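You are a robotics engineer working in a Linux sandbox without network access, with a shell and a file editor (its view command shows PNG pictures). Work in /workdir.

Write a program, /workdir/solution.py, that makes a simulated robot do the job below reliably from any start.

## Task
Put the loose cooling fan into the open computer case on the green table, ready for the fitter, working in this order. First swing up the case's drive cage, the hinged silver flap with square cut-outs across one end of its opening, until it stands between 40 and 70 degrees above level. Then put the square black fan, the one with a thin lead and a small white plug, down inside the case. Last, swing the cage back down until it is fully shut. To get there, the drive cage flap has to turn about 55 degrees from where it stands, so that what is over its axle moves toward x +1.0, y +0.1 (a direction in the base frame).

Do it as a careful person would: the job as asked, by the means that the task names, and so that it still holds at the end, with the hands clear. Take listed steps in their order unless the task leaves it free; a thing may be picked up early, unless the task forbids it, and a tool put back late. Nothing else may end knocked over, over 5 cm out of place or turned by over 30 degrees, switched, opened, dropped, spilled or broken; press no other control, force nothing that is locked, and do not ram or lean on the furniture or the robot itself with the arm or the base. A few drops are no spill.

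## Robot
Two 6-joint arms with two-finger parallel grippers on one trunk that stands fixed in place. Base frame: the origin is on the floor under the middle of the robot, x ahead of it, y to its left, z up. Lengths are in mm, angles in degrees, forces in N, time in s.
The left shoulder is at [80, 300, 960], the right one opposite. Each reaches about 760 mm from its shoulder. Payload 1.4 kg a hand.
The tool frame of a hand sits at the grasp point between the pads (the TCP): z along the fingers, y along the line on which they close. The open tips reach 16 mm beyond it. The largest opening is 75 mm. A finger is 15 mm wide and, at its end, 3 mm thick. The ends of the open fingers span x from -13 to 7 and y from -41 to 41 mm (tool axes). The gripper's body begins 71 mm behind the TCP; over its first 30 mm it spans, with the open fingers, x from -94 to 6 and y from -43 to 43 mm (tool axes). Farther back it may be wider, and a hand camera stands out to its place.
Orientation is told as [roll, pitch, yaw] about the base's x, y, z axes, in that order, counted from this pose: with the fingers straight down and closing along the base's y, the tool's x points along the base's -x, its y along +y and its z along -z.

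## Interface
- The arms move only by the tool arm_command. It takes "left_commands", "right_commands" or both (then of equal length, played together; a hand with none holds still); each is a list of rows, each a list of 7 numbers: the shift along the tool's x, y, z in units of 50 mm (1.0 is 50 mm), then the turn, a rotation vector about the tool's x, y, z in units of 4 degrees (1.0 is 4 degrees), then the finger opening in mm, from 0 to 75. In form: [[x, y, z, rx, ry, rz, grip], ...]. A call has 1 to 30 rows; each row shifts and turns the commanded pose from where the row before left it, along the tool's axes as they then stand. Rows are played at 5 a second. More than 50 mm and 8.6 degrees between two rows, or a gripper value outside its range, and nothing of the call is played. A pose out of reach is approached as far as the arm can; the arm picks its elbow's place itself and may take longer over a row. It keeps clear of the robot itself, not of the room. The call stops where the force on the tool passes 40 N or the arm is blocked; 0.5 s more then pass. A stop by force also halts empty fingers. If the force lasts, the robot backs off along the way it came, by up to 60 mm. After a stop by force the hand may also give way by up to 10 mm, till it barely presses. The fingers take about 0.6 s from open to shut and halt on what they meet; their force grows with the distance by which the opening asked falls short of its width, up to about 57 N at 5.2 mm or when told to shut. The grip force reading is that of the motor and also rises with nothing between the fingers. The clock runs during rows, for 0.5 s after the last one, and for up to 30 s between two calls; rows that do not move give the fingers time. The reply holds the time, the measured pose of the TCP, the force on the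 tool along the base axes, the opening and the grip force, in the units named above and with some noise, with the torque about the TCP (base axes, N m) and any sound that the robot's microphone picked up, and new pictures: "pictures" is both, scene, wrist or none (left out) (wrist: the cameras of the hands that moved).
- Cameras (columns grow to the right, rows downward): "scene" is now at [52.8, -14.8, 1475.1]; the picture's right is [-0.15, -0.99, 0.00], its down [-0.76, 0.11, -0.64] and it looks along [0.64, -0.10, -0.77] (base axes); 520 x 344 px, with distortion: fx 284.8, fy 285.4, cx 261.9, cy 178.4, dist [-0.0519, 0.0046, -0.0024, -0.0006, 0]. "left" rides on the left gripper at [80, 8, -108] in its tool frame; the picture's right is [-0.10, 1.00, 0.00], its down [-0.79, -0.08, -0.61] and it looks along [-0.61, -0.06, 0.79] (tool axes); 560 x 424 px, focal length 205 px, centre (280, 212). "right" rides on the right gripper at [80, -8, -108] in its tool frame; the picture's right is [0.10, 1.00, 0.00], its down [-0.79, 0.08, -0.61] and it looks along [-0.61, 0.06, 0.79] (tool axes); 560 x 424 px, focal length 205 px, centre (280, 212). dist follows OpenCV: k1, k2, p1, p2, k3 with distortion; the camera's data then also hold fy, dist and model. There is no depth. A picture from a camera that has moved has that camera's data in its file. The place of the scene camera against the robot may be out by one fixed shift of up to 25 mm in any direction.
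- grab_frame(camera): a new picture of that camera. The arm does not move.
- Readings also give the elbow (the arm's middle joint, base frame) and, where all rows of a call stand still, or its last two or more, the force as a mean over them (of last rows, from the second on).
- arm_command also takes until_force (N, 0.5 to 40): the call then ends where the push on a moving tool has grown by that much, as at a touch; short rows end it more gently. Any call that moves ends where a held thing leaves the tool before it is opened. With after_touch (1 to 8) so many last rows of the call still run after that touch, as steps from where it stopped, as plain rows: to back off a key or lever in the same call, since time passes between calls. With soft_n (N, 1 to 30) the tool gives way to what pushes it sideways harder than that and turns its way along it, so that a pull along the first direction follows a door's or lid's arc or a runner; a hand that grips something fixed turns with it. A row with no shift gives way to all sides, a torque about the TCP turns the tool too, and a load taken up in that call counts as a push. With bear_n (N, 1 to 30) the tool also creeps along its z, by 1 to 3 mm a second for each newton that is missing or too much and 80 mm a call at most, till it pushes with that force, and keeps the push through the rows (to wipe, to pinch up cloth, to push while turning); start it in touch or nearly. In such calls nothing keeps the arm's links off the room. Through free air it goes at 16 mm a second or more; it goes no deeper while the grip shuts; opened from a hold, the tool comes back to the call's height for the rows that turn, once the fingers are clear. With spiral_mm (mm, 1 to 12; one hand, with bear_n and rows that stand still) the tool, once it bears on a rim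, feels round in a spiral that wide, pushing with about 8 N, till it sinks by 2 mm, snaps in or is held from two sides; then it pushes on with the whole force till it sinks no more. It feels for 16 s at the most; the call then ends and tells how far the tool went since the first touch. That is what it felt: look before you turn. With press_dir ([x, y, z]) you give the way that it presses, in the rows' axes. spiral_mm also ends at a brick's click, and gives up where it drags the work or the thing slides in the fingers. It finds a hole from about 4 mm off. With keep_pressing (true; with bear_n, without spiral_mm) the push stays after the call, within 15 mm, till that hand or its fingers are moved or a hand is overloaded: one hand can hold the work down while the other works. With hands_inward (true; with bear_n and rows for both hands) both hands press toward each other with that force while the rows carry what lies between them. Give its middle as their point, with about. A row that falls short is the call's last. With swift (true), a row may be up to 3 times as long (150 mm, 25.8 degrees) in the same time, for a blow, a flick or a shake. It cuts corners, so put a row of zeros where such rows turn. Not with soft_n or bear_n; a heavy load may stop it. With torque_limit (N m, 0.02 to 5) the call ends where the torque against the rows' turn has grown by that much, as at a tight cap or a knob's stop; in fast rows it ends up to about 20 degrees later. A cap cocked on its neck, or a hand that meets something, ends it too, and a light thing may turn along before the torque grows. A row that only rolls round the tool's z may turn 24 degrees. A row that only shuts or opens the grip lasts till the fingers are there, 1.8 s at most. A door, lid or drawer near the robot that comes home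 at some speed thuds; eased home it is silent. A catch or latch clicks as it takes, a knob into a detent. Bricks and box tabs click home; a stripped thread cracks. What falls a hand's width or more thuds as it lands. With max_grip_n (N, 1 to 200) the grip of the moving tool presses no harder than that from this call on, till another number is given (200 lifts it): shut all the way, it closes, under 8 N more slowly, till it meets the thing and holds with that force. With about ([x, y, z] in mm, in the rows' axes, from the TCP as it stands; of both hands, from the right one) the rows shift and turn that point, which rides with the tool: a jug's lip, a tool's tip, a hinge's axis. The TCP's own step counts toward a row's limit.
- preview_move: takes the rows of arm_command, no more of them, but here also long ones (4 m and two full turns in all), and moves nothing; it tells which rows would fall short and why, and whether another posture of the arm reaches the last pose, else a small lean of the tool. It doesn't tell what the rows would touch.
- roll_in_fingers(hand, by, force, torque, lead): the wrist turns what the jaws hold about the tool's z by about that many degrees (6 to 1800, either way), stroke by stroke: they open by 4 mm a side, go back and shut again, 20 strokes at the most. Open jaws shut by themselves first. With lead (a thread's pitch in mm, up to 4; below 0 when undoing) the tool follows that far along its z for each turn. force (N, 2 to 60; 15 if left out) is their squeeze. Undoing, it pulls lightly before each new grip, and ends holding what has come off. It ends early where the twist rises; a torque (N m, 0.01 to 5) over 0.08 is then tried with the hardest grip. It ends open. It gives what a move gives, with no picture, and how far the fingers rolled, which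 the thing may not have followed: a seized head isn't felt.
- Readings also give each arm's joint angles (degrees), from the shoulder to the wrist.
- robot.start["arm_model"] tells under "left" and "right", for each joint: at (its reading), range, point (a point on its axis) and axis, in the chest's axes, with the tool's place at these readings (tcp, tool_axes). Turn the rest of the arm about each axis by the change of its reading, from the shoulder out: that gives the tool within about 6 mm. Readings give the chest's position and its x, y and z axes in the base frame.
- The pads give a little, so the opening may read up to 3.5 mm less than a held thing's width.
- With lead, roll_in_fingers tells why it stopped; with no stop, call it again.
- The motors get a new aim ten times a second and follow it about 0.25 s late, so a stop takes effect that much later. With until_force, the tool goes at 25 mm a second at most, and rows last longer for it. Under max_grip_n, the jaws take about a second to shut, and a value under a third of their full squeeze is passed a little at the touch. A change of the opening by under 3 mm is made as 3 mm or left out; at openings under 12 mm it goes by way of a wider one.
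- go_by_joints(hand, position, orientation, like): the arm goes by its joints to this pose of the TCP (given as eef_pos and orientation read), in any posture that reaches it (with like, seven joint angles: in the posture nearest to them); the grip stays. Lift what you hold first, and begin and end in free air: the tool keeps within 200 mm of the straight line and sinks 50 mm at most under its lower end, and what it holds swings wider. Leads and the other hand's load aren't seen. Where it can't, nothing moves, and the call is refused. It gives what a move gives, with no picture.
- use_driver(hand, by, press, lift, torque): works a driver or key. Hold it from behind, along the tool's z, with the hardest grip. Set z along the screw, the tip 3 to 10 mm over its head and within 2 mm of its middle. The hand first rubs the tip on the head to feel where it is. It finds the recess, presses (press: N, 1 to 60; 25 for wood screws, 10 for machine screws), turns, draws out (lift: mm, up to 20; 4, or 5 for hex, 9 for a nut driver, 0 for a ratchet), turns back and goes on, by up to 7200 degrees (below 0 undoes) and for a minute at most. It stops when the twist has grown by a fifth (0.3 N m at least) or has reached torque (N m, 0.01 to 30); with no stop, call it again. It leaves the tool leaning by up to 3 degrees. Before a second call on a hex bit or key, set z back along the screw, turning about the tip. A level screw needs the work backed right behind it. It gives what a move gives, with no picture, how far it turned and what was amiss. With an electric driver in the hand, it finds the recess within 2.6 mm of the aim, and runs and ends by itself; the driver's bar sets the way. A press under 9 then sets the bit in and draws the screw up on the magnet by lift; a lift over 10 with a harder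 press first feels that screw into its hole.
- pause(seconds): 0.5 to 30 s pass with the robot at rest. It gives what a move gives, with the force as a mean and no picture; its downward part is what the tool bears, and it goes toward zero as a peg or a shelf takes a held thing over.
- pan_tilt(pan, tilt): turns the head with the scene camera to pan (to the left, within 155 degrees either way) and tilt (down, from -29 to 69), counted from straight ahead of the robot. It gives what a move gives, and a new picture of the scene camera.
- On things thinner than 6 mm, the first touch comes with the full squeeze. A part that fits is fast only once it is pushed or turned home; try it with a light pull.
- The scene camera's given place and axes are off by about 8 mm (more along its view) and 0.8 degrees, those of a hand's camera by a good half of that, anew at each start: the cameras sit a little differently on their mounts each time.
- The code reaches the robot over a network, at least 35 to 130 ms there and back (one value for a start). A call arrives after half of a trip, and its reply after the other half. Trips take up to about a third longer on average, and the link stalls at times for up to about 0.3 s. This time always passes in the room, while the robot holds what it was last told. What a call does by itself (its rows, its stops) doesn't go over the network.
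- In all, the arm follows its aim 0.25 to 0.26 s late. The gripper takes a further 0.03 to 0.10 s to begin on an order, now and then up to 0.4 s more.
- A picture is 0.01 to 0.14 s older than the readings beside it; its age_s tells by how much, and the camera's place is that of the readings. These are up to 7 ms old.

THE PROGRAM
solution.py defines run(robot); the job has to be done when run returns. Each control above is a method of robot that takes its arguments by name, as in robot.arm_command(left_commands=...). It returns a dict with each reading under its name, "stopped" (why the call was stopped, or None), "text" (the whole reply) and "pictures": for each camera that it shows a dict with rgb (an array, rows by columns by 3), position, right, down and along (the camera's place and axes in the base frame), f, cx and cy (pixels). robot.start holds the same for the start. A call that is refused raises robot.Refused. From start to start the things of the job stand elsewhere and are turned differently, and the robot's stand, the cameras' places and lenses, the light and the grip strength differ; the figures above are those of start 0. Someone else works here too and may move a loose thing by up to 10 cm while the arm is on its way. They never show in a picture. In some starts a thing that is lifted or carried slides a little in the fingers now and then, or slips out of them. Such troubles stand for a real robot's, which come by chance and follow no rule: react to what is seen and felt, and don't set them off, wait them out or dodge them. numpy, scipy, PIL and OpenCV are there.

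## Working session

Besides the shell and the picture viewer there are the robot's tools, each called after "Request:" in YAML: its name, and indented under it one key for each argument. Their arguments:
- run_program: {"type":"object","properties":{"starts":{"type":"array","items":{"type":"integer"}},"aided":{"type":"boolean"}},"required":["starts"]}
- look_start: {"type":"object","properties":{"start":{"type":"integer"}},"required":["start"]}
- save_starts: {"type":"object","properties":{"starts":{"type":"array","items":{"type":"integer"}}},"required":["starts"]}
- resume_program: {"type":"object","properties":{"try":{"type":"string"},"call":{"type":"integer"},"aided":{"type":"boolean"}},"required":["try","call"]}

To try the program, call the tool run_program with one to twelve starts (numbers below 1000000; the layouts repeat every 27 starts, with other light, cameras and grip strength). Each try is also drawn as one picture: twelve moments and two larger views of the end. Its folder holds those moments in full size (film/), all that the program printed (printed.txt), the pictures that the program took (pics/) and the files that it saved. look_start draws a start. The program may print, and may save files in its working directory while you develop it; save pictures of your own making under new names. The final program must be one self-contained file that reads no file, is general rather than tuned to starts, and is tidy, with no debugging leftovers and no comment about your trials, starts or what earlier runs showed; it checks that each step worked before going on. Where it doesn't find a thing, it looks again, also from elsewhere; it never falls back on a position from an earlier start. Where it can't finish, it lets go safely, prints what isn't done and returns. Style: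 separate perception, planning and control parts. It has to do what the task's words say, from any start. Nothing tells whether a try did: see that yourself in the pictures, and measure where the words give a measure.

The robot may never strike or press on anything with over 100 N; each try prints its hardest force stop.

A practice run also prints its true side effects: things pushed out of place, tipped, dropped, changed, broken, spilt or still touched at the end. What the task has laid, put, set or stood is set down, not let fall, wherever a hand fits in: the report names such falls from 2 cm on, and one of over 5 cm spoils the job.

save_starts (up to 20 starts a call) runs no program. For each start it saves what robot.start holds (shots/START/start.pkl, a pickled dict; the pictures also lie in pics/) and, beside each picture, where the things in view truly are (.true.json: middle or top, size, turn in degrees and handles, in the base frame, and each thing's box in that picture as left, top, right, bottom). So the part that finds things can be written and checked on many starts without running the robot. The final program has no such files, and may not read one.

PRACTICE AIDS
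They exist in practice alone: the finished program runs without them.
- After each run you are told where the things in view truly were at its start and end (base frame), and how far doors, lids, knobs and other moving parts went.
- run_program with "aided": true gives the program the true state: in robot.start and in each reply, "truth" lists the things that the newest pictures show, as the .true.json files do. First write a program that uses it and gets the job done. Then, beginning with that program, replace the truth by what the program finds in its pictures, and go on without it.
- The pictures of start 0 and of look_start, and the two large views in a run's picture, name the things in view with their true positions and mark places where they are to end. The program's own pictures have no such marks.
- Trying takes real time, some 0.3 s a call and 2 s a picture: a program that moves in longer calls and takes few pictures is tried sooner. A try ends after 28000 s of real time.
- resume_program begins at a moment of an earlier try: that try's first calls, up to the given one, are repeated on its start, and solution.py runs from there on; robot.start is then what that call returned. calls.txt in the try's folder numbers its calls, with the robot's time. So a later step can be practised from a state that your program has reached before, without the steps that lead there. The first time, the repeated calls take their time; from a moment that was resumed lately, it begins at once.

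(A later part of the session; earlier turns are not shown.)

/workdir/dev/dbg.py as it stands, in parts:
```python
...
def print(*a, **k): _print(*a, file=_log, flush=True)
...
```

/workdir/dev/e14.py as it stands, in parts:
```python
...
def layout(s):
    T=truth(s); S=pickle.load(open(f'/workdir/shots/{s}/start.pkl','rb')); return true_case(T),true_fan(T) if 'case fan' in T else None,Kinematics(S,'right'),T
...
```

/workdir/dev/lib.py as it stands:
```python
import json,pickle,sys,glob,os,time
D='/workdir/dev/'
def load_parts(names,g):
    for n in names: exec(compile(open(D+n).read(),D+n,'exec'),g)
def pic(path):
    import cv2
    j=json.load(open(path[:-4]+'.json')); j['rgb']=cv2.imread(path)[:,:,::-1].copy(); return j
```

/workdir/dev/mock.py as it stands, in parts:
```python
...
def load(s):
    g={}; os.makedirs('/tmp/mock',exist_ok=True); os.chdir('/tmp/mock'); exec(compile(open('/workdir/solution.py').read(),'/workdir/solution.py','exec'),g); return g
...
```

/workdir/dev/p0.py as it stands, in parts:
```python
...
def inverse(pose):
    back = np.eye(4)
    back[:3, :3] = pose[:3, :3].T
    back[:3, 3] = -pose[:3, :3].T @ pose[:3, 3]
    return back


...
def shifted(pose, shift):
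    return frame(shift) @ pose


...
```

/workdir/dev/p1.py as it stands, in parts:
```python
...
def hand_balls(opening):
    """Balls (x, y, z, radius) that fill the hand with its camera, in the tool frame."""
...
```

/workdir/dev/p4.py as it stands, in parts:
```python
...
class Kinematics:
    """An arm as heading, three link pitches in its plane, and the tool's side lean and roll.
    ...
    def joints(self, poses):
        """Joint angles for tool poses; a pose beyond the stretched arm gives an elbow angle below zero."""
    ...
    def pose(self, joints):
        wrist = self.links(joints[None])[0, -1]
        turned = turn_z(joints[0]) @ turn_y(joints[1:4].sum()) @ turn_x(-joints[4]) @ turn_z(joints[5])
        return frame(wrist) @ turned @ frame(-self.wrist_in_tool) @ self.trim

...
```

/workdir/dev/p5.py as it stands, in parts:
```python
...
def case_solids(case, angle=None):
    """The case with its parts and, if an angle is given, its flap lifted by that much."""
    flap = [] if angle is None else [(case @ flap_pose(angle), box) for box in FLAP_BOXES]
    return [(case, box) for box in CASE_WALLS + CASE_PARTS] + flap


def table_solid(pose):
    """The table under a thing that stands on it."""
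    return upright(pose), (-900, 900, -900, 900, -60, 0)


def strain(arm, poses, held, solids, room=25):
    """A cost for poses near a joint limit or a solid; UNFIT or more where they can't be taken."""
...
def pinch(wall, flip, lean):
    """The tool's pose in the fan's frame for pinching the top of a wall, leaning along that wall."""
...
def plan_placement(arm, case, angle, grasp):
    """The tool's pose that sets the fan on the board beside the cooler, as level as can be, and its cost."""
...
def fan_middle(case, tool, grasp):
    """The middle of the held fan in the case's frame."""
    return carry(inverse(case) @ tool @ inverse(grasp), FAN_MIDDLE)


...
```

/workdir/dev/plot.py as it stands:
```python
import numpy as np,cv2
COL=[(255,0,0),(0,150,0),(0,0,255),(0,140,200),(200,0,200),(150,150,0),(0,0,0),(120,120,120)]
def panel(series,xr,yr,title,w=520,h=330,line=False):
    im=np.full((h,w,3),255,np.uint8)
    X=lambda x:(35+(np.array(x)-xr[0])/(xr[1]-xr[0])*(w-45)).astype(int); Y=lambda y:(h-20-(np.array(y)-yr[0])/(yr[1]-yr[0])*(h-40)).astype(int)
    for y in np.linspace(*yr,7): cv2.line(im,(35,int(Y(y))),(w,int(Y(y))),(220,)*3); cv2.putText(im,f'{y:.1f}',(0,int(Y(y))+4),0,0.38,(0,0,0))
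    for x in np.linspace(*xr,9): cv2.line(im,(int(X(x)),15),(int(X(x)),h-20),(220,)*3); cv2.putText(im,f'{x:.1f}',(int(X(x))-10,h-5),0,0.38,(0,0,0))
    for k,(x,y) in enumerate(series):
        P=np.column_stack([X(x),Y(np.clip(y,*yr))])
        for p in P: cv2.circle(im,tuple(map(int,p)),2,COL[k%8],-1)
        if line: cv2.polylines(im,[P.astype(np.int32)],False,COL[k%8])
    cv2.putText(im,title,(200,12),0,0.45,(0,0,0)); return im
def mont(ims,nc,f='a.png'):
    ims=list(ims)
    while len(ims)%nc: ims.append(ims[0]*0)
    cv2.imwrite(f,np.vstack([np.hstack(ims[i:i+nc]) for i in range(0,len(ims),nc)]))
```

Request:
run_program:
  starts: [45,33,51,27,35,50]
  aided: true

```text
start 45: the program ran to its end; ended at 280 s after 151 calls; force stops 0; side effects: none; picture: runs/018_start45/film.png
truly, at the start (base frame, mm): drive cage flap middle [775.0, 111.0, 932.0], turned to -0.0 degrees (shut 0.0, open 95.0); case fan middle [676.0, -173.0, 792.0], turned -58.0 degrees; computer case middle [685.0, 132.0, 860.0], turned -90.0 degrees; power supply fan rotor middle [519.0, 254.0, 883.0], turned to 0.0 degrees (shut 0.0, open 360.0); fan plug middle [570.0, -254.0, 783.0], turned 180.0 degrees; fan lead middle [564.0, -187.0, 782.0]; processor fan rotor middle [614.0, 111.0, 844.0], turned to -0.0 degrees (shut 0.0, open 360.0); card slot cover middle [512.0, 22.0, 841.0], turned -90.0 degrees; kitchen scale middle [630.0, 470.0, 789.0], turned -90.0 degrees; fan rotor middle [676.0, -173.0, 794.0], turned to 0.0 degrees (shut 0.0, open 360.0); low-profile memory module middle [687.0, 112.0, 805.0], turned -90.0 degrees; dust brush middle [777.0, -360.0, 786.0], turned -180.0 degrees; pass stamp middle [780.0, -180.0, 815.0], turned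 -100.0 degrees; top grey drawer cabinet drawer middle [628.0, -380.0, 537.0], slid to 0.0 (shut 0.0, open 315.0); graphics card middle [792.0, -492.0, 787.0], turned -180.0 degrees
truly, at the end (base frame, mm): drive cage flap middle [775.0, 111.0, 932.0], turned to -0.0 degrees (shut 0.0, open 95.0); case fan middle [633.0, 19.0, 827.0], turned -13.0 degrees; computer case middle [685.0, 131.0, 860.0], turned -90.0 degrees; power supply fan rotor middle [519.0, 254.0, 883.0], turned to 0.0 degrees (shut 0.0, open 360.0); kitchen scale middle [630.0, 470.0, 789.0], turned -90.0 degrees
truly, parts that move: drive cage flap turns from 0 (shut) to 95 (open) degrees: -0 at the start, -0 to 51.4 on the way, -0 at the end; power supply fan rotor turns from 0 (shut) to 360 (open) degrees: 0 at the start, 0 to 0 on the way, 0 at the end; processor fan rotor turns from 0 (shut) to 360 (open) degrees: -0 at the start, -0 to -0 on the way, -0 at the end; fan rotor turns from 0 (shut) to 360 (open) degrees: 0 at the start, 0 to 12.3 on the way, 4.9 at the end; top grey drawer cabinet drawer slides from 0 (shut) to 315 (open) mm: 0 at the start, 0 to 0 on the way, 0 at the end; kitchen scale tare button slides from 0 (shut) to 2 (open) mm: -0 at the start, -0 to -0 on the way, -0 at the end; top blue drawer cabinet drawer slides from 0 (shut) to 315 (open) mm: 0 at the start, 0 to 0 on the way, 0 at the end; second blue drawer cabinet drawer slides from 0 (shut) to 315 (open) mm: 0 at the start, 0 to 0 on the way, 0 at the end

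start 33: the program ran to its end; ended at 300 s after 159 calls; force stops 0; side effects: case fan was let fall 3 cm into its place; picture: runs/018_start33/film.png
truly, at the start (base frame, mm): drive cage flap middle [637.0, 272.0, 932.0], turned to -0.0 degrees (shut 0.0, open 95.0); case fan middle [579.0, 2.0, 794.0], turned 121.0 degrees; computer case middle [550.0, 303.0, 860.0], turned -97.0 degrees; processor fan rotor middle [477.0, 291.0, 844.0], turned to -0.0 degrees (shut 0.0, open 360.0); card slot cover middle [365.0, 216.0, 841.0], turned -97.0 degrees; power supply fan rotor middle [400.0, 444.0, 883.0], turned to -0.0 degrees (shut 0.0, open 360.0); low-profile memory module middle [550.0, 283.0, 805.0], turned -97.0 degrees; fan plug middle [470.0, -104.0, 782.0], turned 180.0 degrees; dust brush middle [677.0, -210.0, 786.0], turned -180.0 degrees; graphics card middle [692.0, -342.0, 787.0], turned -180.0 degrees; fan lead middle [554.0, -45.0, 782.0]; fan rotor middle [579.0, 2.0, 796.0], turned to 0.0 degrees (shut 0.0, open 360.0); kitchen scale middle [530.0, 620.0, 789.0], turned -90.0 degrees; top grey drawer cabinet drawer middle [528.0, -230.0, 537.0], slid to 0.0 (shut 0.0, open 315.0); pass stamp middle [680.0, -30.0, 815.0], turned -100.0 degrees; top blue drawer cabinet drawer middle [528.0, 110.0, 537.0], slid to 0.0 (shut 0.0, open 315.0)
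truly, at the end (base frame, mm): drive cage flap middle [637.0, 272.0, 932.0], turned to -0.0 degrees (shut 0.0, open 95.0); case fan middle [529.0, 189.0, 822.0], turned -174.0 degrees; computer case middle [550.0, 303.0, 860.0], turned -97.0 degrees; power supply fan rotor middle [400.0, 444.0, 883.0], turned to 0.0 degrees (shut 0.0, open 360.0); card slot cover middle [365.0, 216.0, 841.0], turned -97.0 degrees; processor fan rotor middle [477.0, 291.0, 844.0], turned to 0.0 degrees (shut 0.0, open 360.0); kitchen scale middle [530.0, 620.0, 789.0], turned -90.0 degrees; low-profile memory module middle [550.0, 283.0, 805.0], turned -97.0 degrees; graphics card middle [692.0, -342.0, 787.0], turned -180.0 degrees; fan lead middle [506.0, 214.0, 806.0]; fan rotor middle [529.0, 189.0, 824.0], turned to -250.5 degrees (shut 0.0, open 360.0); dust brush middle [677.0, -210.0, 786.0], turned -180.0 degrees
truly, parts that move: drive cage flap turns from 0 (shut) to 95 (open) degrees: -0 at the start, -0 to 57.6 on the way, -0 at the end; processor fan rotor turns from 0 (shut) to 360 (open) degrees: -0 at the start, -0 to -0 on the way, 0 at the end; power supply fan rotor turns from 0 (shut) to 360 (open) degrees: -0 at the start, -0 to -0 on the way, 0 at the end; fan rotor turns from 0 (shut) to 360 (open) degrees: 0 at the start, -250.5 to 7.1 on the way, -250.5 at the end; top grey drawer cabinet drawer slides from 0 (shut) to 315 (open) mm: 0 at the start, 0 to 0 on the way, 0 at the end; top blue drawer cabinet drawer slides from 0 (shut) to 315 (open) mm: 0 at the start, 0 to 0 on the way, 0 at the end; kitchen scale tare button slides from 0 (shut) to 2 (open) mm: -0 at the start, -0 to -0 on the way, -0 at the end

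start 51: the program ran to its end; ended at 285 s after 150 calls; force stops 0; side effects: none; picture: runs/018_start51/film.png
truly, at the start (base frame, mm): drive cage flap middle [770.0, 144.0, 932.0], turned to -0.0 degrees (shut 0.0, open 95.0); case fan middle [630.0, -125.0, 792.0], turned 68.0 degrees; computer case middle [681.0, 169.0, 860.0], turned -93.0 degrees; power supply fan rotor middle [521.0, 299.0, 883.0], turned to 0.0 degrees (shut 0.0, open 360.0); fan plug middle [620.0, -254.0, 782.0], turned 180.0 degrees; card slot cover middle [503.0, 68.0, 841.0], turned -93.0 degrees; processor fan rotor middle [609.0, 152.0, 844.0], turned to -0.0 degrees (shut 0.0, open 360.0); fan rotor middle [630.0, -125.0, 794.0], turned to -0.0 degrees (shut 0.0, open 360.0); fan lead middle [677.0, -204.0, 782.0]; low-profile memory module middle [682.0, 149.0, 805.0], turned -93.0 degrees; kitchen scale middle [680.0, 470.0, 789.0], turned -90.0 degrees; dust brush middle [827.0, -360.0, 786.0], turned -180.0 degrees
truly, at the end (base frame, mm): drive cage flap middle [770.0, 144.0, 932.0], turned to -0.0 degrees (shut 0.0, open 95.0); case fan middle [608.0, 55.0, 827.0], turned 170.0 degrees; computer case middle [681.0, 169.0, 860.0], turned -93.0 degrees; power supply fan rotor middle [521.0, 299.0, 883.0], turned to 0.0 degrees (shut 0.0, open 360.0)
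truly, parts that move: drive cage flap turns from 0 (shut) to 95 (open) degrees: -0 at the start, -0 to 51.9 on the way, -0 at the end; power supply fan rotor turns from 0 (shut) to 360 (open) degrees: 0 at the start, 0 to 0 on the way, 0 at the end; processor fan rotor turns from 0 (shut) to 360 (open) degrees: -0 at the start, -0 to 8.6 on the way, 8.6 at the end; fan rotor turns from 0 (shut) to 360 (open) degrees: -0 at the start, -651.4 to 14.3 on the way, -651.4 at the end; kitchen scale tare button slides from 0 (shut) to 2 (open) mm: -0 at the start, -0 to -0 on the way, -0 at the end; top blue drawer cabinet drawer slides from 0 (shut) to 315 (open) mm: 0 at the start, 0 to 0 on the way, 0 at the end; top grey drawer cabinet drawer slides from 0 (shut) to 315 (open) mm: 0 at the start, 0 to 0 on the way, 0 at the end; second blue drawer cabinet drawer slides from 0 (shut) to 315 (open) mm: 0 at the start, 0 to 0 on the way, 0 at the end

start 27: the program ran to its end; ended at 292 s after 152 calls; force stops 0; side effects: none; picture: runs/018_start27/film.png
truly, at the start (base frame, mm): drive cage flap middle [749.0, 35.0, 932.0], turned to -0.0 degrees (shut 0.0, open 95.0); case fan middle [552.0, -289.0, 792.0], turned 179.0 degrees; computer case middle [657.0, 42.0, 860.0], turned -82.0 degrees; kitchen scale tare button middle [544.0, 315.0, 799.0], slid to -0.0 (shut 0.0, open 2.0); fan rotor middle [552.0, -289.0, 794.0], turned to -1.8 degrees (shut 0.0, open 360.0); power supply fan rotor middle [475.0, 138.0, 883.0], turned to 0.0 degrees (shut 0.0, open 360.0); fan plug middle [569.0, -354.0, 783.0], turned 178.0 degrees; fan lead middle [591.0, -271.0, 794.0]; card slot cover middle [501.0, -92.0, 841.0], turned -82.0 degrees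; kitchen scale middle [630.0, 370.0, 789.0], turned -90.0 degrees; processor fan rotor middle [590.0, 11.0, 844.0], turned to -0.0 degrees (shut 0.0, open 360.0); pass stamp middle [780.0, -280.0, 815.0], turned -100.0 degrees; low-profile memory module middle [662.0, 22.0, 805.0], turned -82.0 degrees; top blue drawer cabinet drawer middle [628.0, -140.0, 537.0], slid to 0.0 (shut 0.0, open 315.0)
truly, at the end (base frame, mm): drive cage flap middle [749.0, 35.0, 932.0], turned to -0.0 degrees (shut 0.0, open 95.0); case fan middle [600.0, -80.0, 825.0], turned -81.0 degrees; computer case middle [657.0, 42.0, 860.0], turned -82.0 degrees; card slot cover middle [501.0, -92.0, 841.0], turned -82.0 degrees; power supply fan rotor middle [475.0, 138.0, 883.0], turned to 0.0 degrees (shut 0.0, open 360.0); kitchen scale middle [630.0, 370.0, 789.0], turned -90.0 degrees
truly, parts that move: drive cage flap turns from 0 (shut) to 95 (open) degrees: -0 at the start, -0 to 53.6 on the way, -0 at the end; kitchen scale tare button slides from 0 (shut) to 2 (open) mm: -0 at the start, -0 to -0 on the way, -0 at the end; fan rotor turns from 0 (shut) to 360 (open) degrees: -1.8 at the start, -3.7 to 101.2 on the way, 71.8 at the end; power supply fan rotor turns from 0 (shut) to 360 (open) degrees: 0 at the start, 0 to 0 on the way, 0 at the end; processor fan rotor turns from 0 (shut) to 360 (open) degrees: -0 at the start, -0 to -0 on the way, -0 at the end; top blue drawer cabinet drawer slides from 0 (shut) to 315 (open) mm: 0 at the start, 0 to 0 on the way, 0 at the end; top grey drawer cabinet drawer slides from 0 (shut) to 315 (open) mm: 0 at the start, 0 to 0 on the way, 0 at the end; second grey drawer cabinet drawer slides from 0 (shut) to 315 (open) mm: 0 at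 the start, 0 to 0 on the way, 0 at the end

start 35: the program ran to its end; ended at 286 s after 150 calls; force stops 0; side effects: none; picture: runs/018_start35/film.png
truly, at the start (base frame, mm): drive cage flap middle [768.0, 17.0, 932.0], turned to -0.0 degrees (shut 0.0, open 95.0); case fan middle [556.0, -230.0, 792.0], turned 118.0 degrees; computer case middle [678.0, 35.0, 860.0], turned -89.0 degrees; kitchen scale tare button middle [544.0, 315.0, 799.0], slid to -0.0 (shut 0.0, open 2.0); power supply fan rotor middle [510.0, 155.0, 883.0], turned to 0.0 degrees (shut 0.0, open 360.0); fan rotor middle [556.0, -230.0, 794.0], turned to 0.0 degrees (shut 0.0, open 360.0); fan plug middle [570.0, -354.0, 783.0], turned -180.0 degrees; fan lead middle [614.0, -270.0, 781.0]; card slot cover middle [507.0, -77.0, 841.0], turned -89.0 degrees; kitchen scale middle [630.0, 370.0, 789.0], turned -90.0 degrees; processor fan rotor middle [607.0, 14.0, 844.0], turned to -0.0 degrees (shut 0.0, open 360.0); pass stamp middle [780.0, -280.0, 815.0], turned -100.0 degrees; low-profile memory module middle [680.0, 15.0, 805.0], turned -89.0 degrees; top blue drawer cabinet drawer middle [628.0, -140.0, 537.0], slid to 0.0 (shut 0.0, open 315.0)
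truly, at the end (base frame, mm): drive cage flap middle [768.0, 17.0, 932.0], turned to -0.0 degrees (shut 0.0, open 95.0); case fan middle [601.0, -79.0, 825.0], turned 178.0 degrees; computer case middle [678.0, 35.0, 860.0], turned -89.0 degrees; kitchen scale tare button middle [544.0, 315.0, 799.0], slid to -0.0 (shut 0.0, open 2.0); power supply fan rotor middle [510.0, 155.0, 883.0], turned to 0.0 degrees (shut 0.0, open 360.0); card slot cover middle [507.0, -77.0, 841.0], turned -89.0 degrees; kitchen scale middle [630.0, 370.0, 789.0], turned -90.0 degrees
truly, parts that move: drive cage flap turns from 0 (shut) to 95 (open) degrees: -0 at the start, -0 to 52.1 on the way, -0 at the end; kitchen scale tare button slides from 0 (shut) to 2 (open) mm: -0 at the start, -0 to -0 on the way, -0 at the end; power supply fan rotor turns from 0 (shut) to 360 (open) degrees: 0 at the start, 0 to 0 on the way, 0 at the end; fan rotor turns from 0 (shut) to 360 (open) degrees: 0 at the start, -47.8 to 11.6 on the way, -47.8 at the end; processor fan rotor turns from 0 (shut) to 360 (open) degrees: -0 at the start, -0 to -0 on the way, 0 at the end; top blue drawer cabinet drawer slides from 0 (shut) to 315 (open) mm: 0 at the start, 0 to 0 on the way, 0 at the end; top grey drawer cabinet drawer slides from 0 (shut) to 315 (open) mm: 0 at the start, 0 to 0 on the way, 0 at the end; second blue drawer cabinet drawer slides from 0 (shut) to 315 (open) mm: 0 at the start, 0 to 0 on the way, 0 at the end

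start 50: the program ran to its end; ended at 279 s after 149 calls; force stops 0; side effects: none; picture: runs/018_start50/film.png
truly, at the start (base frame, mm): drive cage flap middle [757.0, 94.0, 932.0], turned to -0.0 degrees (shut 0.0, open 95.0); case fan middle [677.0, -320.0, 792.0], turned -159.0 degrees; computer case middle [667.0, 115.0, 860.0], turned -90.0 degrees; fan plug middle [570.0, -304.0, 783.0], turned 180.0 degrees; power supply fan rotor middle [501.0, 237.0, 883.0], turned to 0.0 degrees (shut 0.0, open 360.0); fan lead middle [623.0, -242.0, 781.0]; kitchen scale tare button middle [544.0, 365.0, 799.0], slid to -0.0 (shut 0.0, open 2.0); fan rotor middle [677.0, -320.0, 794.0], turned to -0.0 degrees (shut 0.0, open 360.0); card slot cover middle [493.0, 6.0, 841.0], turned -90.0 degrees; processor fan rotor middle [596.0, 94.0, 844.0], turned to -0.0 degrees (shut 0.0, open 360.0); kitchen scale middle [630.0, 420.0, 789.0], turned -90.0 degrees; dust brush middle [777.0, -410.0, 786.0], turned -180.0 degrees; pass stamp middle [780.0, -230.0, 815.0], turned -100.0 degrees; low-profile memory module middle [669.0, 95.0, 805.0], turned -90.0 degrees; top grey drawer cabinet drawer middle [628.0, -430.0, 537.0], slid to 0.0 (shut 0.0, open 315.0)
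truly, at the end (base frame, mm): drive cage flap middle [757.0, 94.0, 932.0], turned to -0.0 degrees (shut 0.0, open 95.0); case fan middle [592.0, 1.0, 827.0], turned -93.0 degrees; computer case middle [667.0, 115.0, 860.0], turned -90.0 degrees; power supply fan rotor middle [501.0, 237.0, 883.0], turned to 0.0 degrees (shut 0.0, open 360.0); kitchen scale middle [630.0, 420.0, 789.0], turned -90.0 degrees
truly, parts that move: drive cage flap turns from 0 (shut) to 95 (open) degrees: -0 at the start, -0 to 52.6 on the way, -0 at the end; power supply fan rotor turns from 0 (shut) to 360 (open) degrees: 0 at the start, 0 to 0 on the way, 0 at the end; kitchen scale tare button slides from 0 (shut) to 2 (open) mm: -0 at the start, -0 to -0 on the way, -0 at the end; fan rotor turns from 0 (shut) to 360 (open) degrees: -0 at the start, -0 to 11.2 on the way, 4.4 at the end; processor fan rotor turns from 0 (shut) to 360 (open) degrees: -0 at the start, -0 to 160.3 on the way, 158.4 at the end; top grey drawer cabinet drawer slides from 0 (shut) to 315 (open) mm: 0 at the start, 0 to 0 on the way, 0 at the end; second grey drawer cabinet drawer slides from 0 (shut) to 315 (open) mm: 0 at the start, 0 to 0 on the way, 0 at the end; top blue drawer cabinet drawer slides from 0 (shut) to 315 (open) mm: 0 at the start, 0 to 0 on the way, 0 at the end
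```

```bash
cd /workdir/runs; grep -v "drive\|calib\|trim\|spot" 018_start33/log.txt | sed -n '/^grasp/,$p' | cut -c1-130; for s in 45 51 27 35 50; do echo == $s; grep "TEXT\|pinched\|grasp\|STOP\|down\|Not\|^out\|change\|^flap" 018_start$s/log.txt | cut -c1-120 | tr '\n' '|'; echo;  grep carry 018_start$s/log.txt | tail -4; done
```

```text
grasp (0, 0, -35) 41
  fan fit 7 0.76 192 [582.9   6.8 788.3][-1.7 -2.8 32.9] true [579.0, 2.0, 794.0] y121.0 t2
  fan fit 8 0.69 186 [582.1   7.6 789.1][-1.8 -2.8 32.9] true [579.0, 2.0, 794.0] y121.0 t2
pinched 1.4 [-3.9  1.1  4.9][-0.3 -1.3 -0. ]
way up 44
   carry 111.3 [  33. -287.   58.] err [-0. -3. -7.] lag 14 w 1.4 
   carry 113.3 [   5. -270.  106.] err [3. 2. 1.] lag 12 w 1.4 
   carry 115.1 [ -30. -279.  145.] err [-2. -3.  2.] lag 11 w 1.4 
   carry 116.5 [ -32. -262.  182.] err [-2. -0. -1.] lag 12 w 1.4 
   carry 118.1 [ -36. -234.  215.] err [-2. -2. -7.] lag 20 w 1.4 
   carry 119.9 [ -36. -200.  279.] err [ 1.  1. 16.] lag 4 w 1.4 
   carry 121.2 [ -35. -200.  292.] err [  2.   1. -10.] lag 14 w 1.4 
   carry 122.8 [ -37. -201.  338.] err [ 0.  1. -3.] lag 17 w 1.4 
   carry 124.4 [ -39. -204.  394.] err [-3. -2. 13.] lag 5 w 1.4 
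   carry 125.7 [ -36. -202.  422.] err [ 1. -0.  2.] lag 3 w 1.4 
way in 54
   carry 127.8 [ -30. -159.  412.] err [-2. -1. -7.] lag 9 w 1.4 
   carry 129.4 [ -30. -115.  421.] err [-1.  2.  2.] lag 6 w 1.4 
   carry 130.8 [-43. -81. 420.] err [-1.  2. -0.] lag 6 w 1.4 
   carry 132.0 [-57. -63. 419.] err [ 0.  1. -1.] lag 7 w 1.4 
  held fit 0.74 [-9.   0.3  1.1][-0.1  2.5  0.1]
  case fit 9 0.67 87
way in 420 42 fan [-48. -63. 399.] t75 true [-44. -73. 390.] t77 to [ -79. -124.   61.]
   carry 140.3 [-69. -58. 388.] err [  3.   4. -12.] lag 19 w 1.4 
   carry 141.4 [-72. -62. 378.] err [-0.  0. -2.] lag 21 w 1.4 
   carry 142.7 [-74. -66. 378.] err [-4. -5. 17.] lag 4 w 1.4 
  held fit 0.73 [-0.2 -0.1  0.1][-0.1  0.1  0.1]
  case fit 10 0.86 86
way in 360 51 fan [-75. -79. 368.] t62 true [-75. -77. 368.] t62 to [ -57. -122.   63.]
   carry 147.8 [-61. -63. 337.] err [ 3. -1. -3.] lag 7 w 1.4 
   carry 149.1 [-63. -59. 315.] err [ 2.  3. -5.] lag 13 w 1.4 
   carry 150.3 [-65. -75. 294.] err [-2.  3. -7.] lag 19 w 1.4 
  held fit 0.75 [-0.2 -0.1  0.2][ 0.  -0.  -0.1]
  case fit 11 0.73 139
way in 300 47 fan [-66. -75. 291.] t67 true [-64. -73. 291.] t67 to [ -48. -123.   65.]
   carry 155.6 [-65. -81. 298.] err [ 2. -2. 17.] lag 4 w 1.4 
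   carry 157.2 [-68. -92. 247.] err [ -0.   4. -14.] lag 18 w 1.4 
   carry 158.0 [-68. -95. 239.] err [-1.  0. -2.] lag 20 w 1.4 
  held fit 0.68 [ 0.6  0.2 -0.2][ 0.  -0.1  0.3]
  case fit 12 0.78 226
way in 240 46 fan [-66. -98. 240.] t60 true [-66. -97. 241.] t60 plug [-34. -83.  81.] to [ -41. -123.   66.]
   carry 163.6 [-59. -92. 258.] err [ 0.  1. 17.] lag 3 w 1.4 
   carry 165.4 [-60. -94. 232.] err [0. 1. 2.] lag 2 w 1.4 
   carry 166.6 [-60. -96. 205.] err [  1.   0. -16.] lag 17 w 1.4 
   carry 167.6 [-58. -96. 207.] err [ 2. -0. -4.] lag 21 w 1.4 
   carry 168.6 [-60. -95. 205.] err [-0. -0.  3.] lag 18 w 1.4 
   carry 169.8 [-60. -95. 195.] err [-0.  0.  3.] lag 15 w 1.4 
   carry 171.0 [-60. -96. 182.] err [-1. -1.  0.] lag 15 w 1.4 
   carry 172.2 [-60. -94. 189.] err [-1. -0. 17.] lag 3 w 1.4 
   carry 174.1 [-61. -94. 159.] err [-0.  2. -4.] lag 2 w 1.4 
   carry 175.1 [-60. -96. 154.] err [-0. -1.  1.] lag 2 w 1.4 
   carry 176.3 [-60. -95. 143.] err [-0. -0. -0.] lag 2 w 1.4 
   carry 177.3 [-59. -95. 137.] err [ 1. -0.  3.] lag 3 w 1.4 
   carry 178.6 [-60. -95. 116.] err [ 0.  0. -8.] lag 6 w 1.4 
   carry 179.6 [ -60. -102.  104.] err [ -1.   0. -10.] lag 16 w 1.4 
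   carry 180.7 [ -58. -110.  112.] err [ 0. -0.  7.] lag 9 w 1.4 
   carry 182.1 [ -51. -109.  106.] err [-1. -1. 11.] lag 4 w 1.4 
   carry 183.7 [ -43. -109.   84.] err [ 0. -1. -2.] lag 3 w 1.4 
   carry 184.8 [ -41. -112.   77.] err [1. 3. 2.] lag 3 w 1.4 
   carry 186.2 [ -40. -117.   74.] err [1. 5. 8.] lag 12 w 1.4 
   carry 187.6 [ -37. -118.   69.] err [ 4.  3. 13.] lag 25 w 1.4 
   carry 189.2 [ -33. -117.   65.] err [ 7.  3. 19.] lag 45 w 1.8 HELD
  held fit 0.0 [ 0.  0. -0.][-0. -0.  0.]
down fan [ -33. -117.   65.] t49 true [ -38. -124.   76.] t40
out true [529.0, 189.0, 822.0] y-174.0 t14
  case fit 15 0.85 214
flap 57.5 0.81 true 57.1
change 0.93
  case fit 16 0.82 184
flap 57.0 0.82 true 57.1
  case fit 17 0.83 182
flap 0.0 0.9 true -0.0
== 45
flap 0.0 0.9 true -0.0|flap 52.0 0.73 true 51.4|grasp (90, 0, -45) 40|pinched 1.2 [-4.7 -3.1  4.7][ 0.3 -1.6 -0.6]|down fan [ -58. -118.   56.] t43 true [ -59. -114.   59.] t37|out true [633.0, 19.0, 827.0] y-13.0 t23|flap 51.0 0.76 true 50.6|change 0.86|flap 51.0 0.75 true 50.6|  TEXT 262.5 heard: thud|flap 0.0 0.89 true -0.0|
   carry 181.7 [ -71. -123.   84.] err [ 2. -1.  8.] lag 3 w 1.2 
   carry 183.1 [ -67. -124.   71.] err [-2. -1.  4.] lag 5 w 1.2 
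   carry 184.3 [ -63. -121.   64.] err [2. 1. 7.] lag 10 w 1.2 
   carry 185.7 [ -58. -118.   56.] err [ 6.  4. 10.] lag 20 w 1.2 
== 51
flap 0.0 0.9 true -0.0|flap 52.0 0.78 true 51.9|grasp (0, 0, -35) 35|pinched 1.3 [-4.7  3.2  4.3][-0.5 -1.8  0.7]|down fan [ -58. -121.   47.] t41 true [ -69. -123.   57.] t30|out true [608.0, 55.0, 827.0] y170.0 t28 plug [668.0, 117.0, 806.0]|flap 51.5 0.82 true 51.3|change 0.88|flap 51.0 0.79 true 51.3|  TEXT 266.4 heard: thud|flap 0.5 0.89 true -0.0|
   carry 179.8 [ -69. -124.   93.] err [-0.  0. 20.] lag 5 w 1.3 
   carry 181.9 [ -63. -124.   63.] err [-2. -0. -0.] lag 6 w 1.3 
   carry 182.9 [ -61. -124.   55.] err [0. 0. 1.] lag 6 w 1.3 
   carry 184.1 [ -59. -121.   47.] err [3. 3. 3.] lag 9 w 1.2 
== 27
flap 0.0 0.87 true -0.0|flap 53.5 0.84 true 53.6|grasp (0, 0, -15) 11|pinched 1.4 [-7.6  2.3  2.3][-0.9 -1.8 -0.1]|down fan [ -64. -121.   43.] t27 true [ -71. -121.   55.] t14|out true [600.0, -80.0, 825.0] y-81.0 t28 plug [538.0, -34.0, 795.0]|flap 53.5 0.81 true 53.2|change 0.9|flap 53.5 0.81 true 53.2|  TEXT 268.2 heard: thud|flap 0.0 0.9 true -0.0|
   carry 178.3 [ -69. -121.   75.] err [ 2.  2. 13.] lag 5 w 1.4 
   carry 180.1 [ -70. -123.   55.] err [ 2. -0.  3.] lag 4 w 1.4 
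   carry 181.3 [ -66. -122.   47.] err [5. 2. 6.] lag 9 w 1.4 
   carry 182.7 [ -64. -121.   43.] err [ 6.  2. 13.] lag 23 w 1.4 
== 35
flap 0.0 0.9 true -0.0|flap 52.0 0.76 true 52.1|grasp (90, 0, -15) 12|pinched 1.3 [-4.9  0.6  1.7][-0.6 -1.4 -0.2]|down fan [ -66. -120.   39.] t28 true [ -73. -121.   54.] t12|out true [601.0, -79.0, 825.0] y178.0 t28 plug [651.0, -16.0, 798.0]|flap 51.5 0.81 true 51.4|change 0.93|flap 51.5 0.77 true 51.4|  TEXT 268.5 heard: thud|flap 0.0 0.9 true -0.0|
   carry 177.5 [ -70. -120.   81.] err [ 5.  2. 19.] lag 6 w 1.3 
   carry 179.5 [ -76. -124.   54.] err [ 0. -1.  2.] lag 8 w 1.3 
   carry 180.8 [ -74. -123.   50.] err [2. 0. 8.] lag 16 w 1.3 
   carry 182.1 [ -66. -120.   39.] err [9. 3. 8.] lag 26 w 1.6 
== 50
flap 0.0 0.85 true -0.0|flap 52.5 0.87 true 52.6|grasp (90, 0, -45) 35|pinched 1.3 [-5.4 -1.   5.3][ 0.2 -1.6 -0.4]|down fan [ -74. -117.   47.] t36 true [ -78. -117.   55.] t29|out true [591.0, 0.0, 828.0] y-96.0 t22 plug [588.0, 62.0, 859.0]|flap 51.5 0.88 true 51.6|change 0.92|flap 51.5 0.85 true 51.6|flap 0.0 0.82 true -0.0|
   carry 176.0 [ -78. -119.   91.] err [ 3.  1. 18.] lag 6 w 1.3 
   carry 177.8 [ -82. -122.   65.] err [-1. -0. -0.] lag 7 w 1.3 
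   carry 178.8 [ -81. -122.   58.] err [ 1. -0.  3.] lag 9 w 1.3 
   carry 180.0 [ -74. -117.   47.] err [6. 4. 3.] lag 12 w 1.3 
```

```bash
cd /workdir/dev; cat > e17.py <<'E'
from e14 import *
for s in (2,6,17,24,13,16,19,18,12,26,4):
    C,F,K,T=layout(s); S=pickle.load(open(f'/workdir/shots/{s}/start.pkl','rb'))
    for side in ('right','left'):
        K=Kinematics(S,side); solids=case_solids(C,55)+[table_solid(F)]; R=[]
        for flip,lean in itertools.product((0,180),range(-55,6,10)):
            P,c=plan_placement(K,C,55,pinch(0,flip,lean))
            t=min(strain(K,np.array([F@pinch(w,flip,lean),shifted(F@pinch(w,flip,lean),(0,0,40))]),hand_balls(40),solids).sum() for w in range(0,360,90))
            R.append((round(c+t+(lean/12)**2),round(c),round(t),flip,lean,fan_middle(C,P,pinch(0,flip,lean)).round().tolist(),round(np.degrees(np.arccos((P@inverse(pinch(0,flip,lean)))[2,2])))))
        R.sort(); print(s,side,R[0], [r for r in R if r[3]!=R[0][3]][0])
E
python3 e17.py; cat > e18.py <<'E'
from plot import *
import glob
S=[];S2=[]
for f in sorted(glob.glob('/workdir/runs/018_*/joints.txt')):
    D=np.loadtxt(f); D=D[(D[:,0]==1)&(D[:,3]<3)]
    a,p=D[:,4:10],D[:,10:16]; dq=np.diff(p,axis=0); lag=(a-p)[1:]
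    S.append((np.clip(dq[:,1],-3,3),lag[:,1]+0.5*lag[:,2])); S2.append((np.clip(dq[:,2],-3,3),lag[:,2]))
    m=lag[:,1]+0.5*lag[:,2]; print(f[18:26],'up %.2f±%.2f'%(m[dq[:,1]<-0.3].mean(),m[dq[:,1]<-0.3].std()),'down %.2f±%.2f'%(m[dq[:,1]>0.3].mean(),m[dq[:,1]>0.3].std()))
mont([panel(S,(-3,3),(-3,3),'shoulder+elbow/2'),panel(S2,(-3,3),(-3,3),'elbow')],2)
E
python3 e18.py
```

```text
2 right (25, 21, 0, 0, -25, [-55.0, -122.0, 61.0], 41) (71, 62, 0, 180, -35, [0.0, -120.0, 68.0], 42)
2 left (17, 8, 0, 0, -35, [-72.0, -117.0, 45.0], 11) (25, 8, 4, 180, -45, [-67.0, -118.0, 47.0], 17)
6 right (41, 33, 0, 0, -35, [-34.0, -122.0, 68.0], 53) (1053, 1042, 2, 180, -35, [-27.0, -129.0, 63.0], 59)
6 left (22, 8, 0, 180, -45, [-74.0, -119.0, 48.0], 19) (2092, 8, 2075, 0, -35, [-74.0, -118.0, 47.0], 13)
17 right (25, 25, 0, 0, 5, [-11.0, -114.0, 61.0], 50) (1046, 1042, 0, 180, -25, [-48.0, -128.0, 63.0], 61)
17 left (36, 10, 5, 180, -55, [-76.0, -119.0, 52.0], 20) (38, 9, 8, 0, -55, [-71.0, -118.0, 49.0], 16)
24 right (35, 26, 0, 0, -35, [-49.0, -123.0, 66.0], 46) (78, 69, 0, 180, -35, [-4.0, -120.0, 69.0], 44)
24 left (2185, 10, 2153, 180, -55, [-72.0, -121.0, 54.0], 22) (6609, 18, 6571, 0, -55, [-24.0, -112.0, 53.0], 20)
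13 right (34, 20, 0, 0, -45, [-83.0, -118.0, 66.0], 37) (44, 29, 1, 180, -45, [-0.0, -104.0, 57.0], 29)
13 left (2119, 9, 2089, 0, -55, [-73.0, -117.0, 49.0], 16) (2455, 9, 2425, 180, -55, [-74.0, -117.0, 50.0], 16)
16 right (13, 13, 0, 0, -5, [-69.0, -123.0, 57.0], 36) (38, 34, 0, 180, -25, [-1.0, -103.0, 70.0], 44)
16 left (29, 14, 0, 0, -45, [-73.0, -121.0, 45.0], 14) (2305, 8, 2283, 180, -45, [-66.0, -118.0, 46.0], 15)
19 right (23, 19, 0, 0, -25, [-56.0, -122.0, 61.0], 40) (52, 47, 1, 180, -25, [-1.0, -111.0, 72.0], 49)
19 left (3077, 19, 3037, 0, -55, [-15.0, -113.0, 55.0], 22) (6956, 8, 6934, 180, -45, [-59.0, -119.0, 50.0], 23)
18 right (39, 25, 0, 0, -45, [-65.0, -120.0, 68.0], 43) (57, 43, 5, 180, -35, [-0.0, -98.0, 69.0], 44)
18 left (7338, 20, 7297, 0, -55, [-23.0, -113.0, 56.0], 23) (7862, 11, 7830, 180, -55, [-72.0, -120.0, 55.0], 24)
12 right (35, 21, 0, 0, -45, [-80.0, -119.0, 66.0], 38) (43, 34, 0, 180, -35, [0.0, -107.0, 66.0], 39)
12 left (7358, 15, 7322, 0, -55, [-54.0, -113.0, 47.0], 16) (7789, 10, 7758, 180, -55, [-71.0, -120.0, 52.0], 20)
26 right (18, 13, 0, 0, -25, [-76.0, -121.0, 55.0], 27) (43, 29, 0, 180, -45, [-0.0, -107.0, 56.0], 29)
26 left (2615, 9, 2585, 180, -55, [-71.0, -119.0, 50.0], 17) (3063, 10, 3033, 0, -55, [-68.0, -115.0, 47.0], 14)
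4 right (25, 16, 0, 0, -35, [-79.0, -119.0, 60.0], 29) (34, 25, 0, 180, -35, [-0.0, -101.0, 64.0], 36)
4 left (6413, 11, 6381, 0, -55, [-68.0, -115.0, 47.0], 14) (6903, 9, 6872, 180, -55, [-66.0, -120.0, 52.0], 19)
start27/ up -0.90±0.73 down 0.15±0.16
start33/ up -1.24±0.17 down 0.09±0.19
start35/ up -1.13±0.13 down 0.16±0.26
start45/ up -1.28±0.21 down 0.23±0.42
start50/ up -0.96±0.33 down 0.33±0.24
start51/ up -1.24±0.27 down 0.03±0.28
```

```bash
cd /workdir/dev; cat > e19.py <<'E'
from e14 import *
np.set_printoptions(suppress=True,precision=1,linewidth=200)
C,F,K,T=layout(18)
D=np.loadtxt('/workdir/runs/016_start18/joints.txt'); D=D[D[:,0]==1]
idx=[i for i in range(1,len(D)) if D[i,3]<3 and D[i-1,3]>10]
for i in idx:
    for r in D[i-7:i+3]: print(r[1],r[2],r[3],K.pose(r[4:10])[:3,3],K.pose(r[10:16])[:3,3],(r[4:10]-r[10:16]))
    print()
E
python3 e19.py
```

```text
165.4 0.0 39.9 [ 694.5 -212.7  835.5] [ 693.1 -212.1  831.3] [-0.  -0.4  0.1 -0.2 -0.2  0.1]
166.2 0.0 39.9 [ 694.5 -212.7  835.5] [ 693.1 -212.1  831.5] [-0.  -0.2 -0.3  0.1 -0.2  0.1]
168.6 0.0 19.9 [ 694.5 -212.7  835.5] [ 693.5 -211.8  831.6] [-0.  -0.2 -0.3  0.2 -0.2  0.1]
169.4 0.0 19.9 [ 695.  -212.2  826.5] [ 693.8 -211.9  824.4] [ 0.  -0.  -0.3  0.  -0.3  0.3]
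170.2 0.0 19.9 [ 695.2 -211.6  824.6] [ 693.2 -211.8  820. ] [ 0.1  0.1 -1.1  0.6 -0.5  0.2]
170.9 0.0 19.9 [ 696.1 -211.1  827.2] [ 693.6 -211.7  821.6] [ 0.2  0.1 -1.3  0.7 -0.6  0.1]
172.7 0.0 19.9 [ 696.1 -211.1  809.2] [ 698.3 -211.6  819.7] [ 0.2  0.9  0.2 -0.2 -0.6  0.1]
174.4 0.0 1.3 [ 696.1 -211.1  809.2] [ 698.  -211.6  817.5] [ 0.1  0.5  0.6 -0.5 -0.2  0.1]
176.0 0.0 1.3 [ 696.1 -211.1  834.2] [ 693.8 -212.3  824.2] [ 0.1 -1.1  0.5 -0.5 -0.2  0.2]
177.6 1.0 0.0 [ 666.9 -211.1  868.1] [ 677.2 -213.7  851.2] [ 0.2 -5.9  8.9 -5.9  0.5  0.4]

204.4 0.0 39.9 [ 684.  -221.4  831.5] [ 683.9 -218.1  833.7] [-0.5  0.6 -0.8  0.6  0.7 -0.3]
206.9 0.0 19.9 [ 684.  -221.4  831.5] [ 684.4 -217.9  835.3] [-0.4  0.5 -0.3  0.3  0.3 -0.2]
207.6 0.0 19.9 [ 683.9 -221.5  818.4] [ 687.8 -217.8  830.4] [-0.2  0.7  0.7 -0.1 -0.5  0.2]
208.4 0.0 19.9 [ 680.3 -221.8  810.4] [ 683.9 -219.9  819.1] [-0.1  0.5  0.5  0.1 -0.3  0.2]
209.1 0.0 19.9 [ 680.8 -219.9  813.5] [ 682.1 -217.7  818.3] [-0.2  0.3  0.4 -0.2 -0.1  0. ]
210.1 0.0 19.9 [ 683.1 -220.2  817.4] [ 684.1 -218.   819.6] [-0.2 -0.1  0.6 -0.3 -0.1  0. ]
212.0 0.0 19.9 [ 683.1 -220.2  799.4] [ 690.3 -217.7  816.7] [-0.1  1.1  0.6  0.5 -0.2 -0.1]
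213.8 0.0 1.3 [ 683.1 -220.2  799.4] [ 689.6 -216.6  815.8] [-0.1  1.3  0.1  1.  -0.8 -0.1]
215.4 0.0 1.3 [ 683.1 -220.2  824.4] [ 684.9 -215.   817.9] [-0.3 -0.5 -0.9  2.2 -0.7 -0.1]
216.9 0.0 1.3 [ 684.9 -222.4  862.4] [ 680.4 -219.   849.2] [-0.4 -1.  -0.1 -0.6  0.3  0.1]
```

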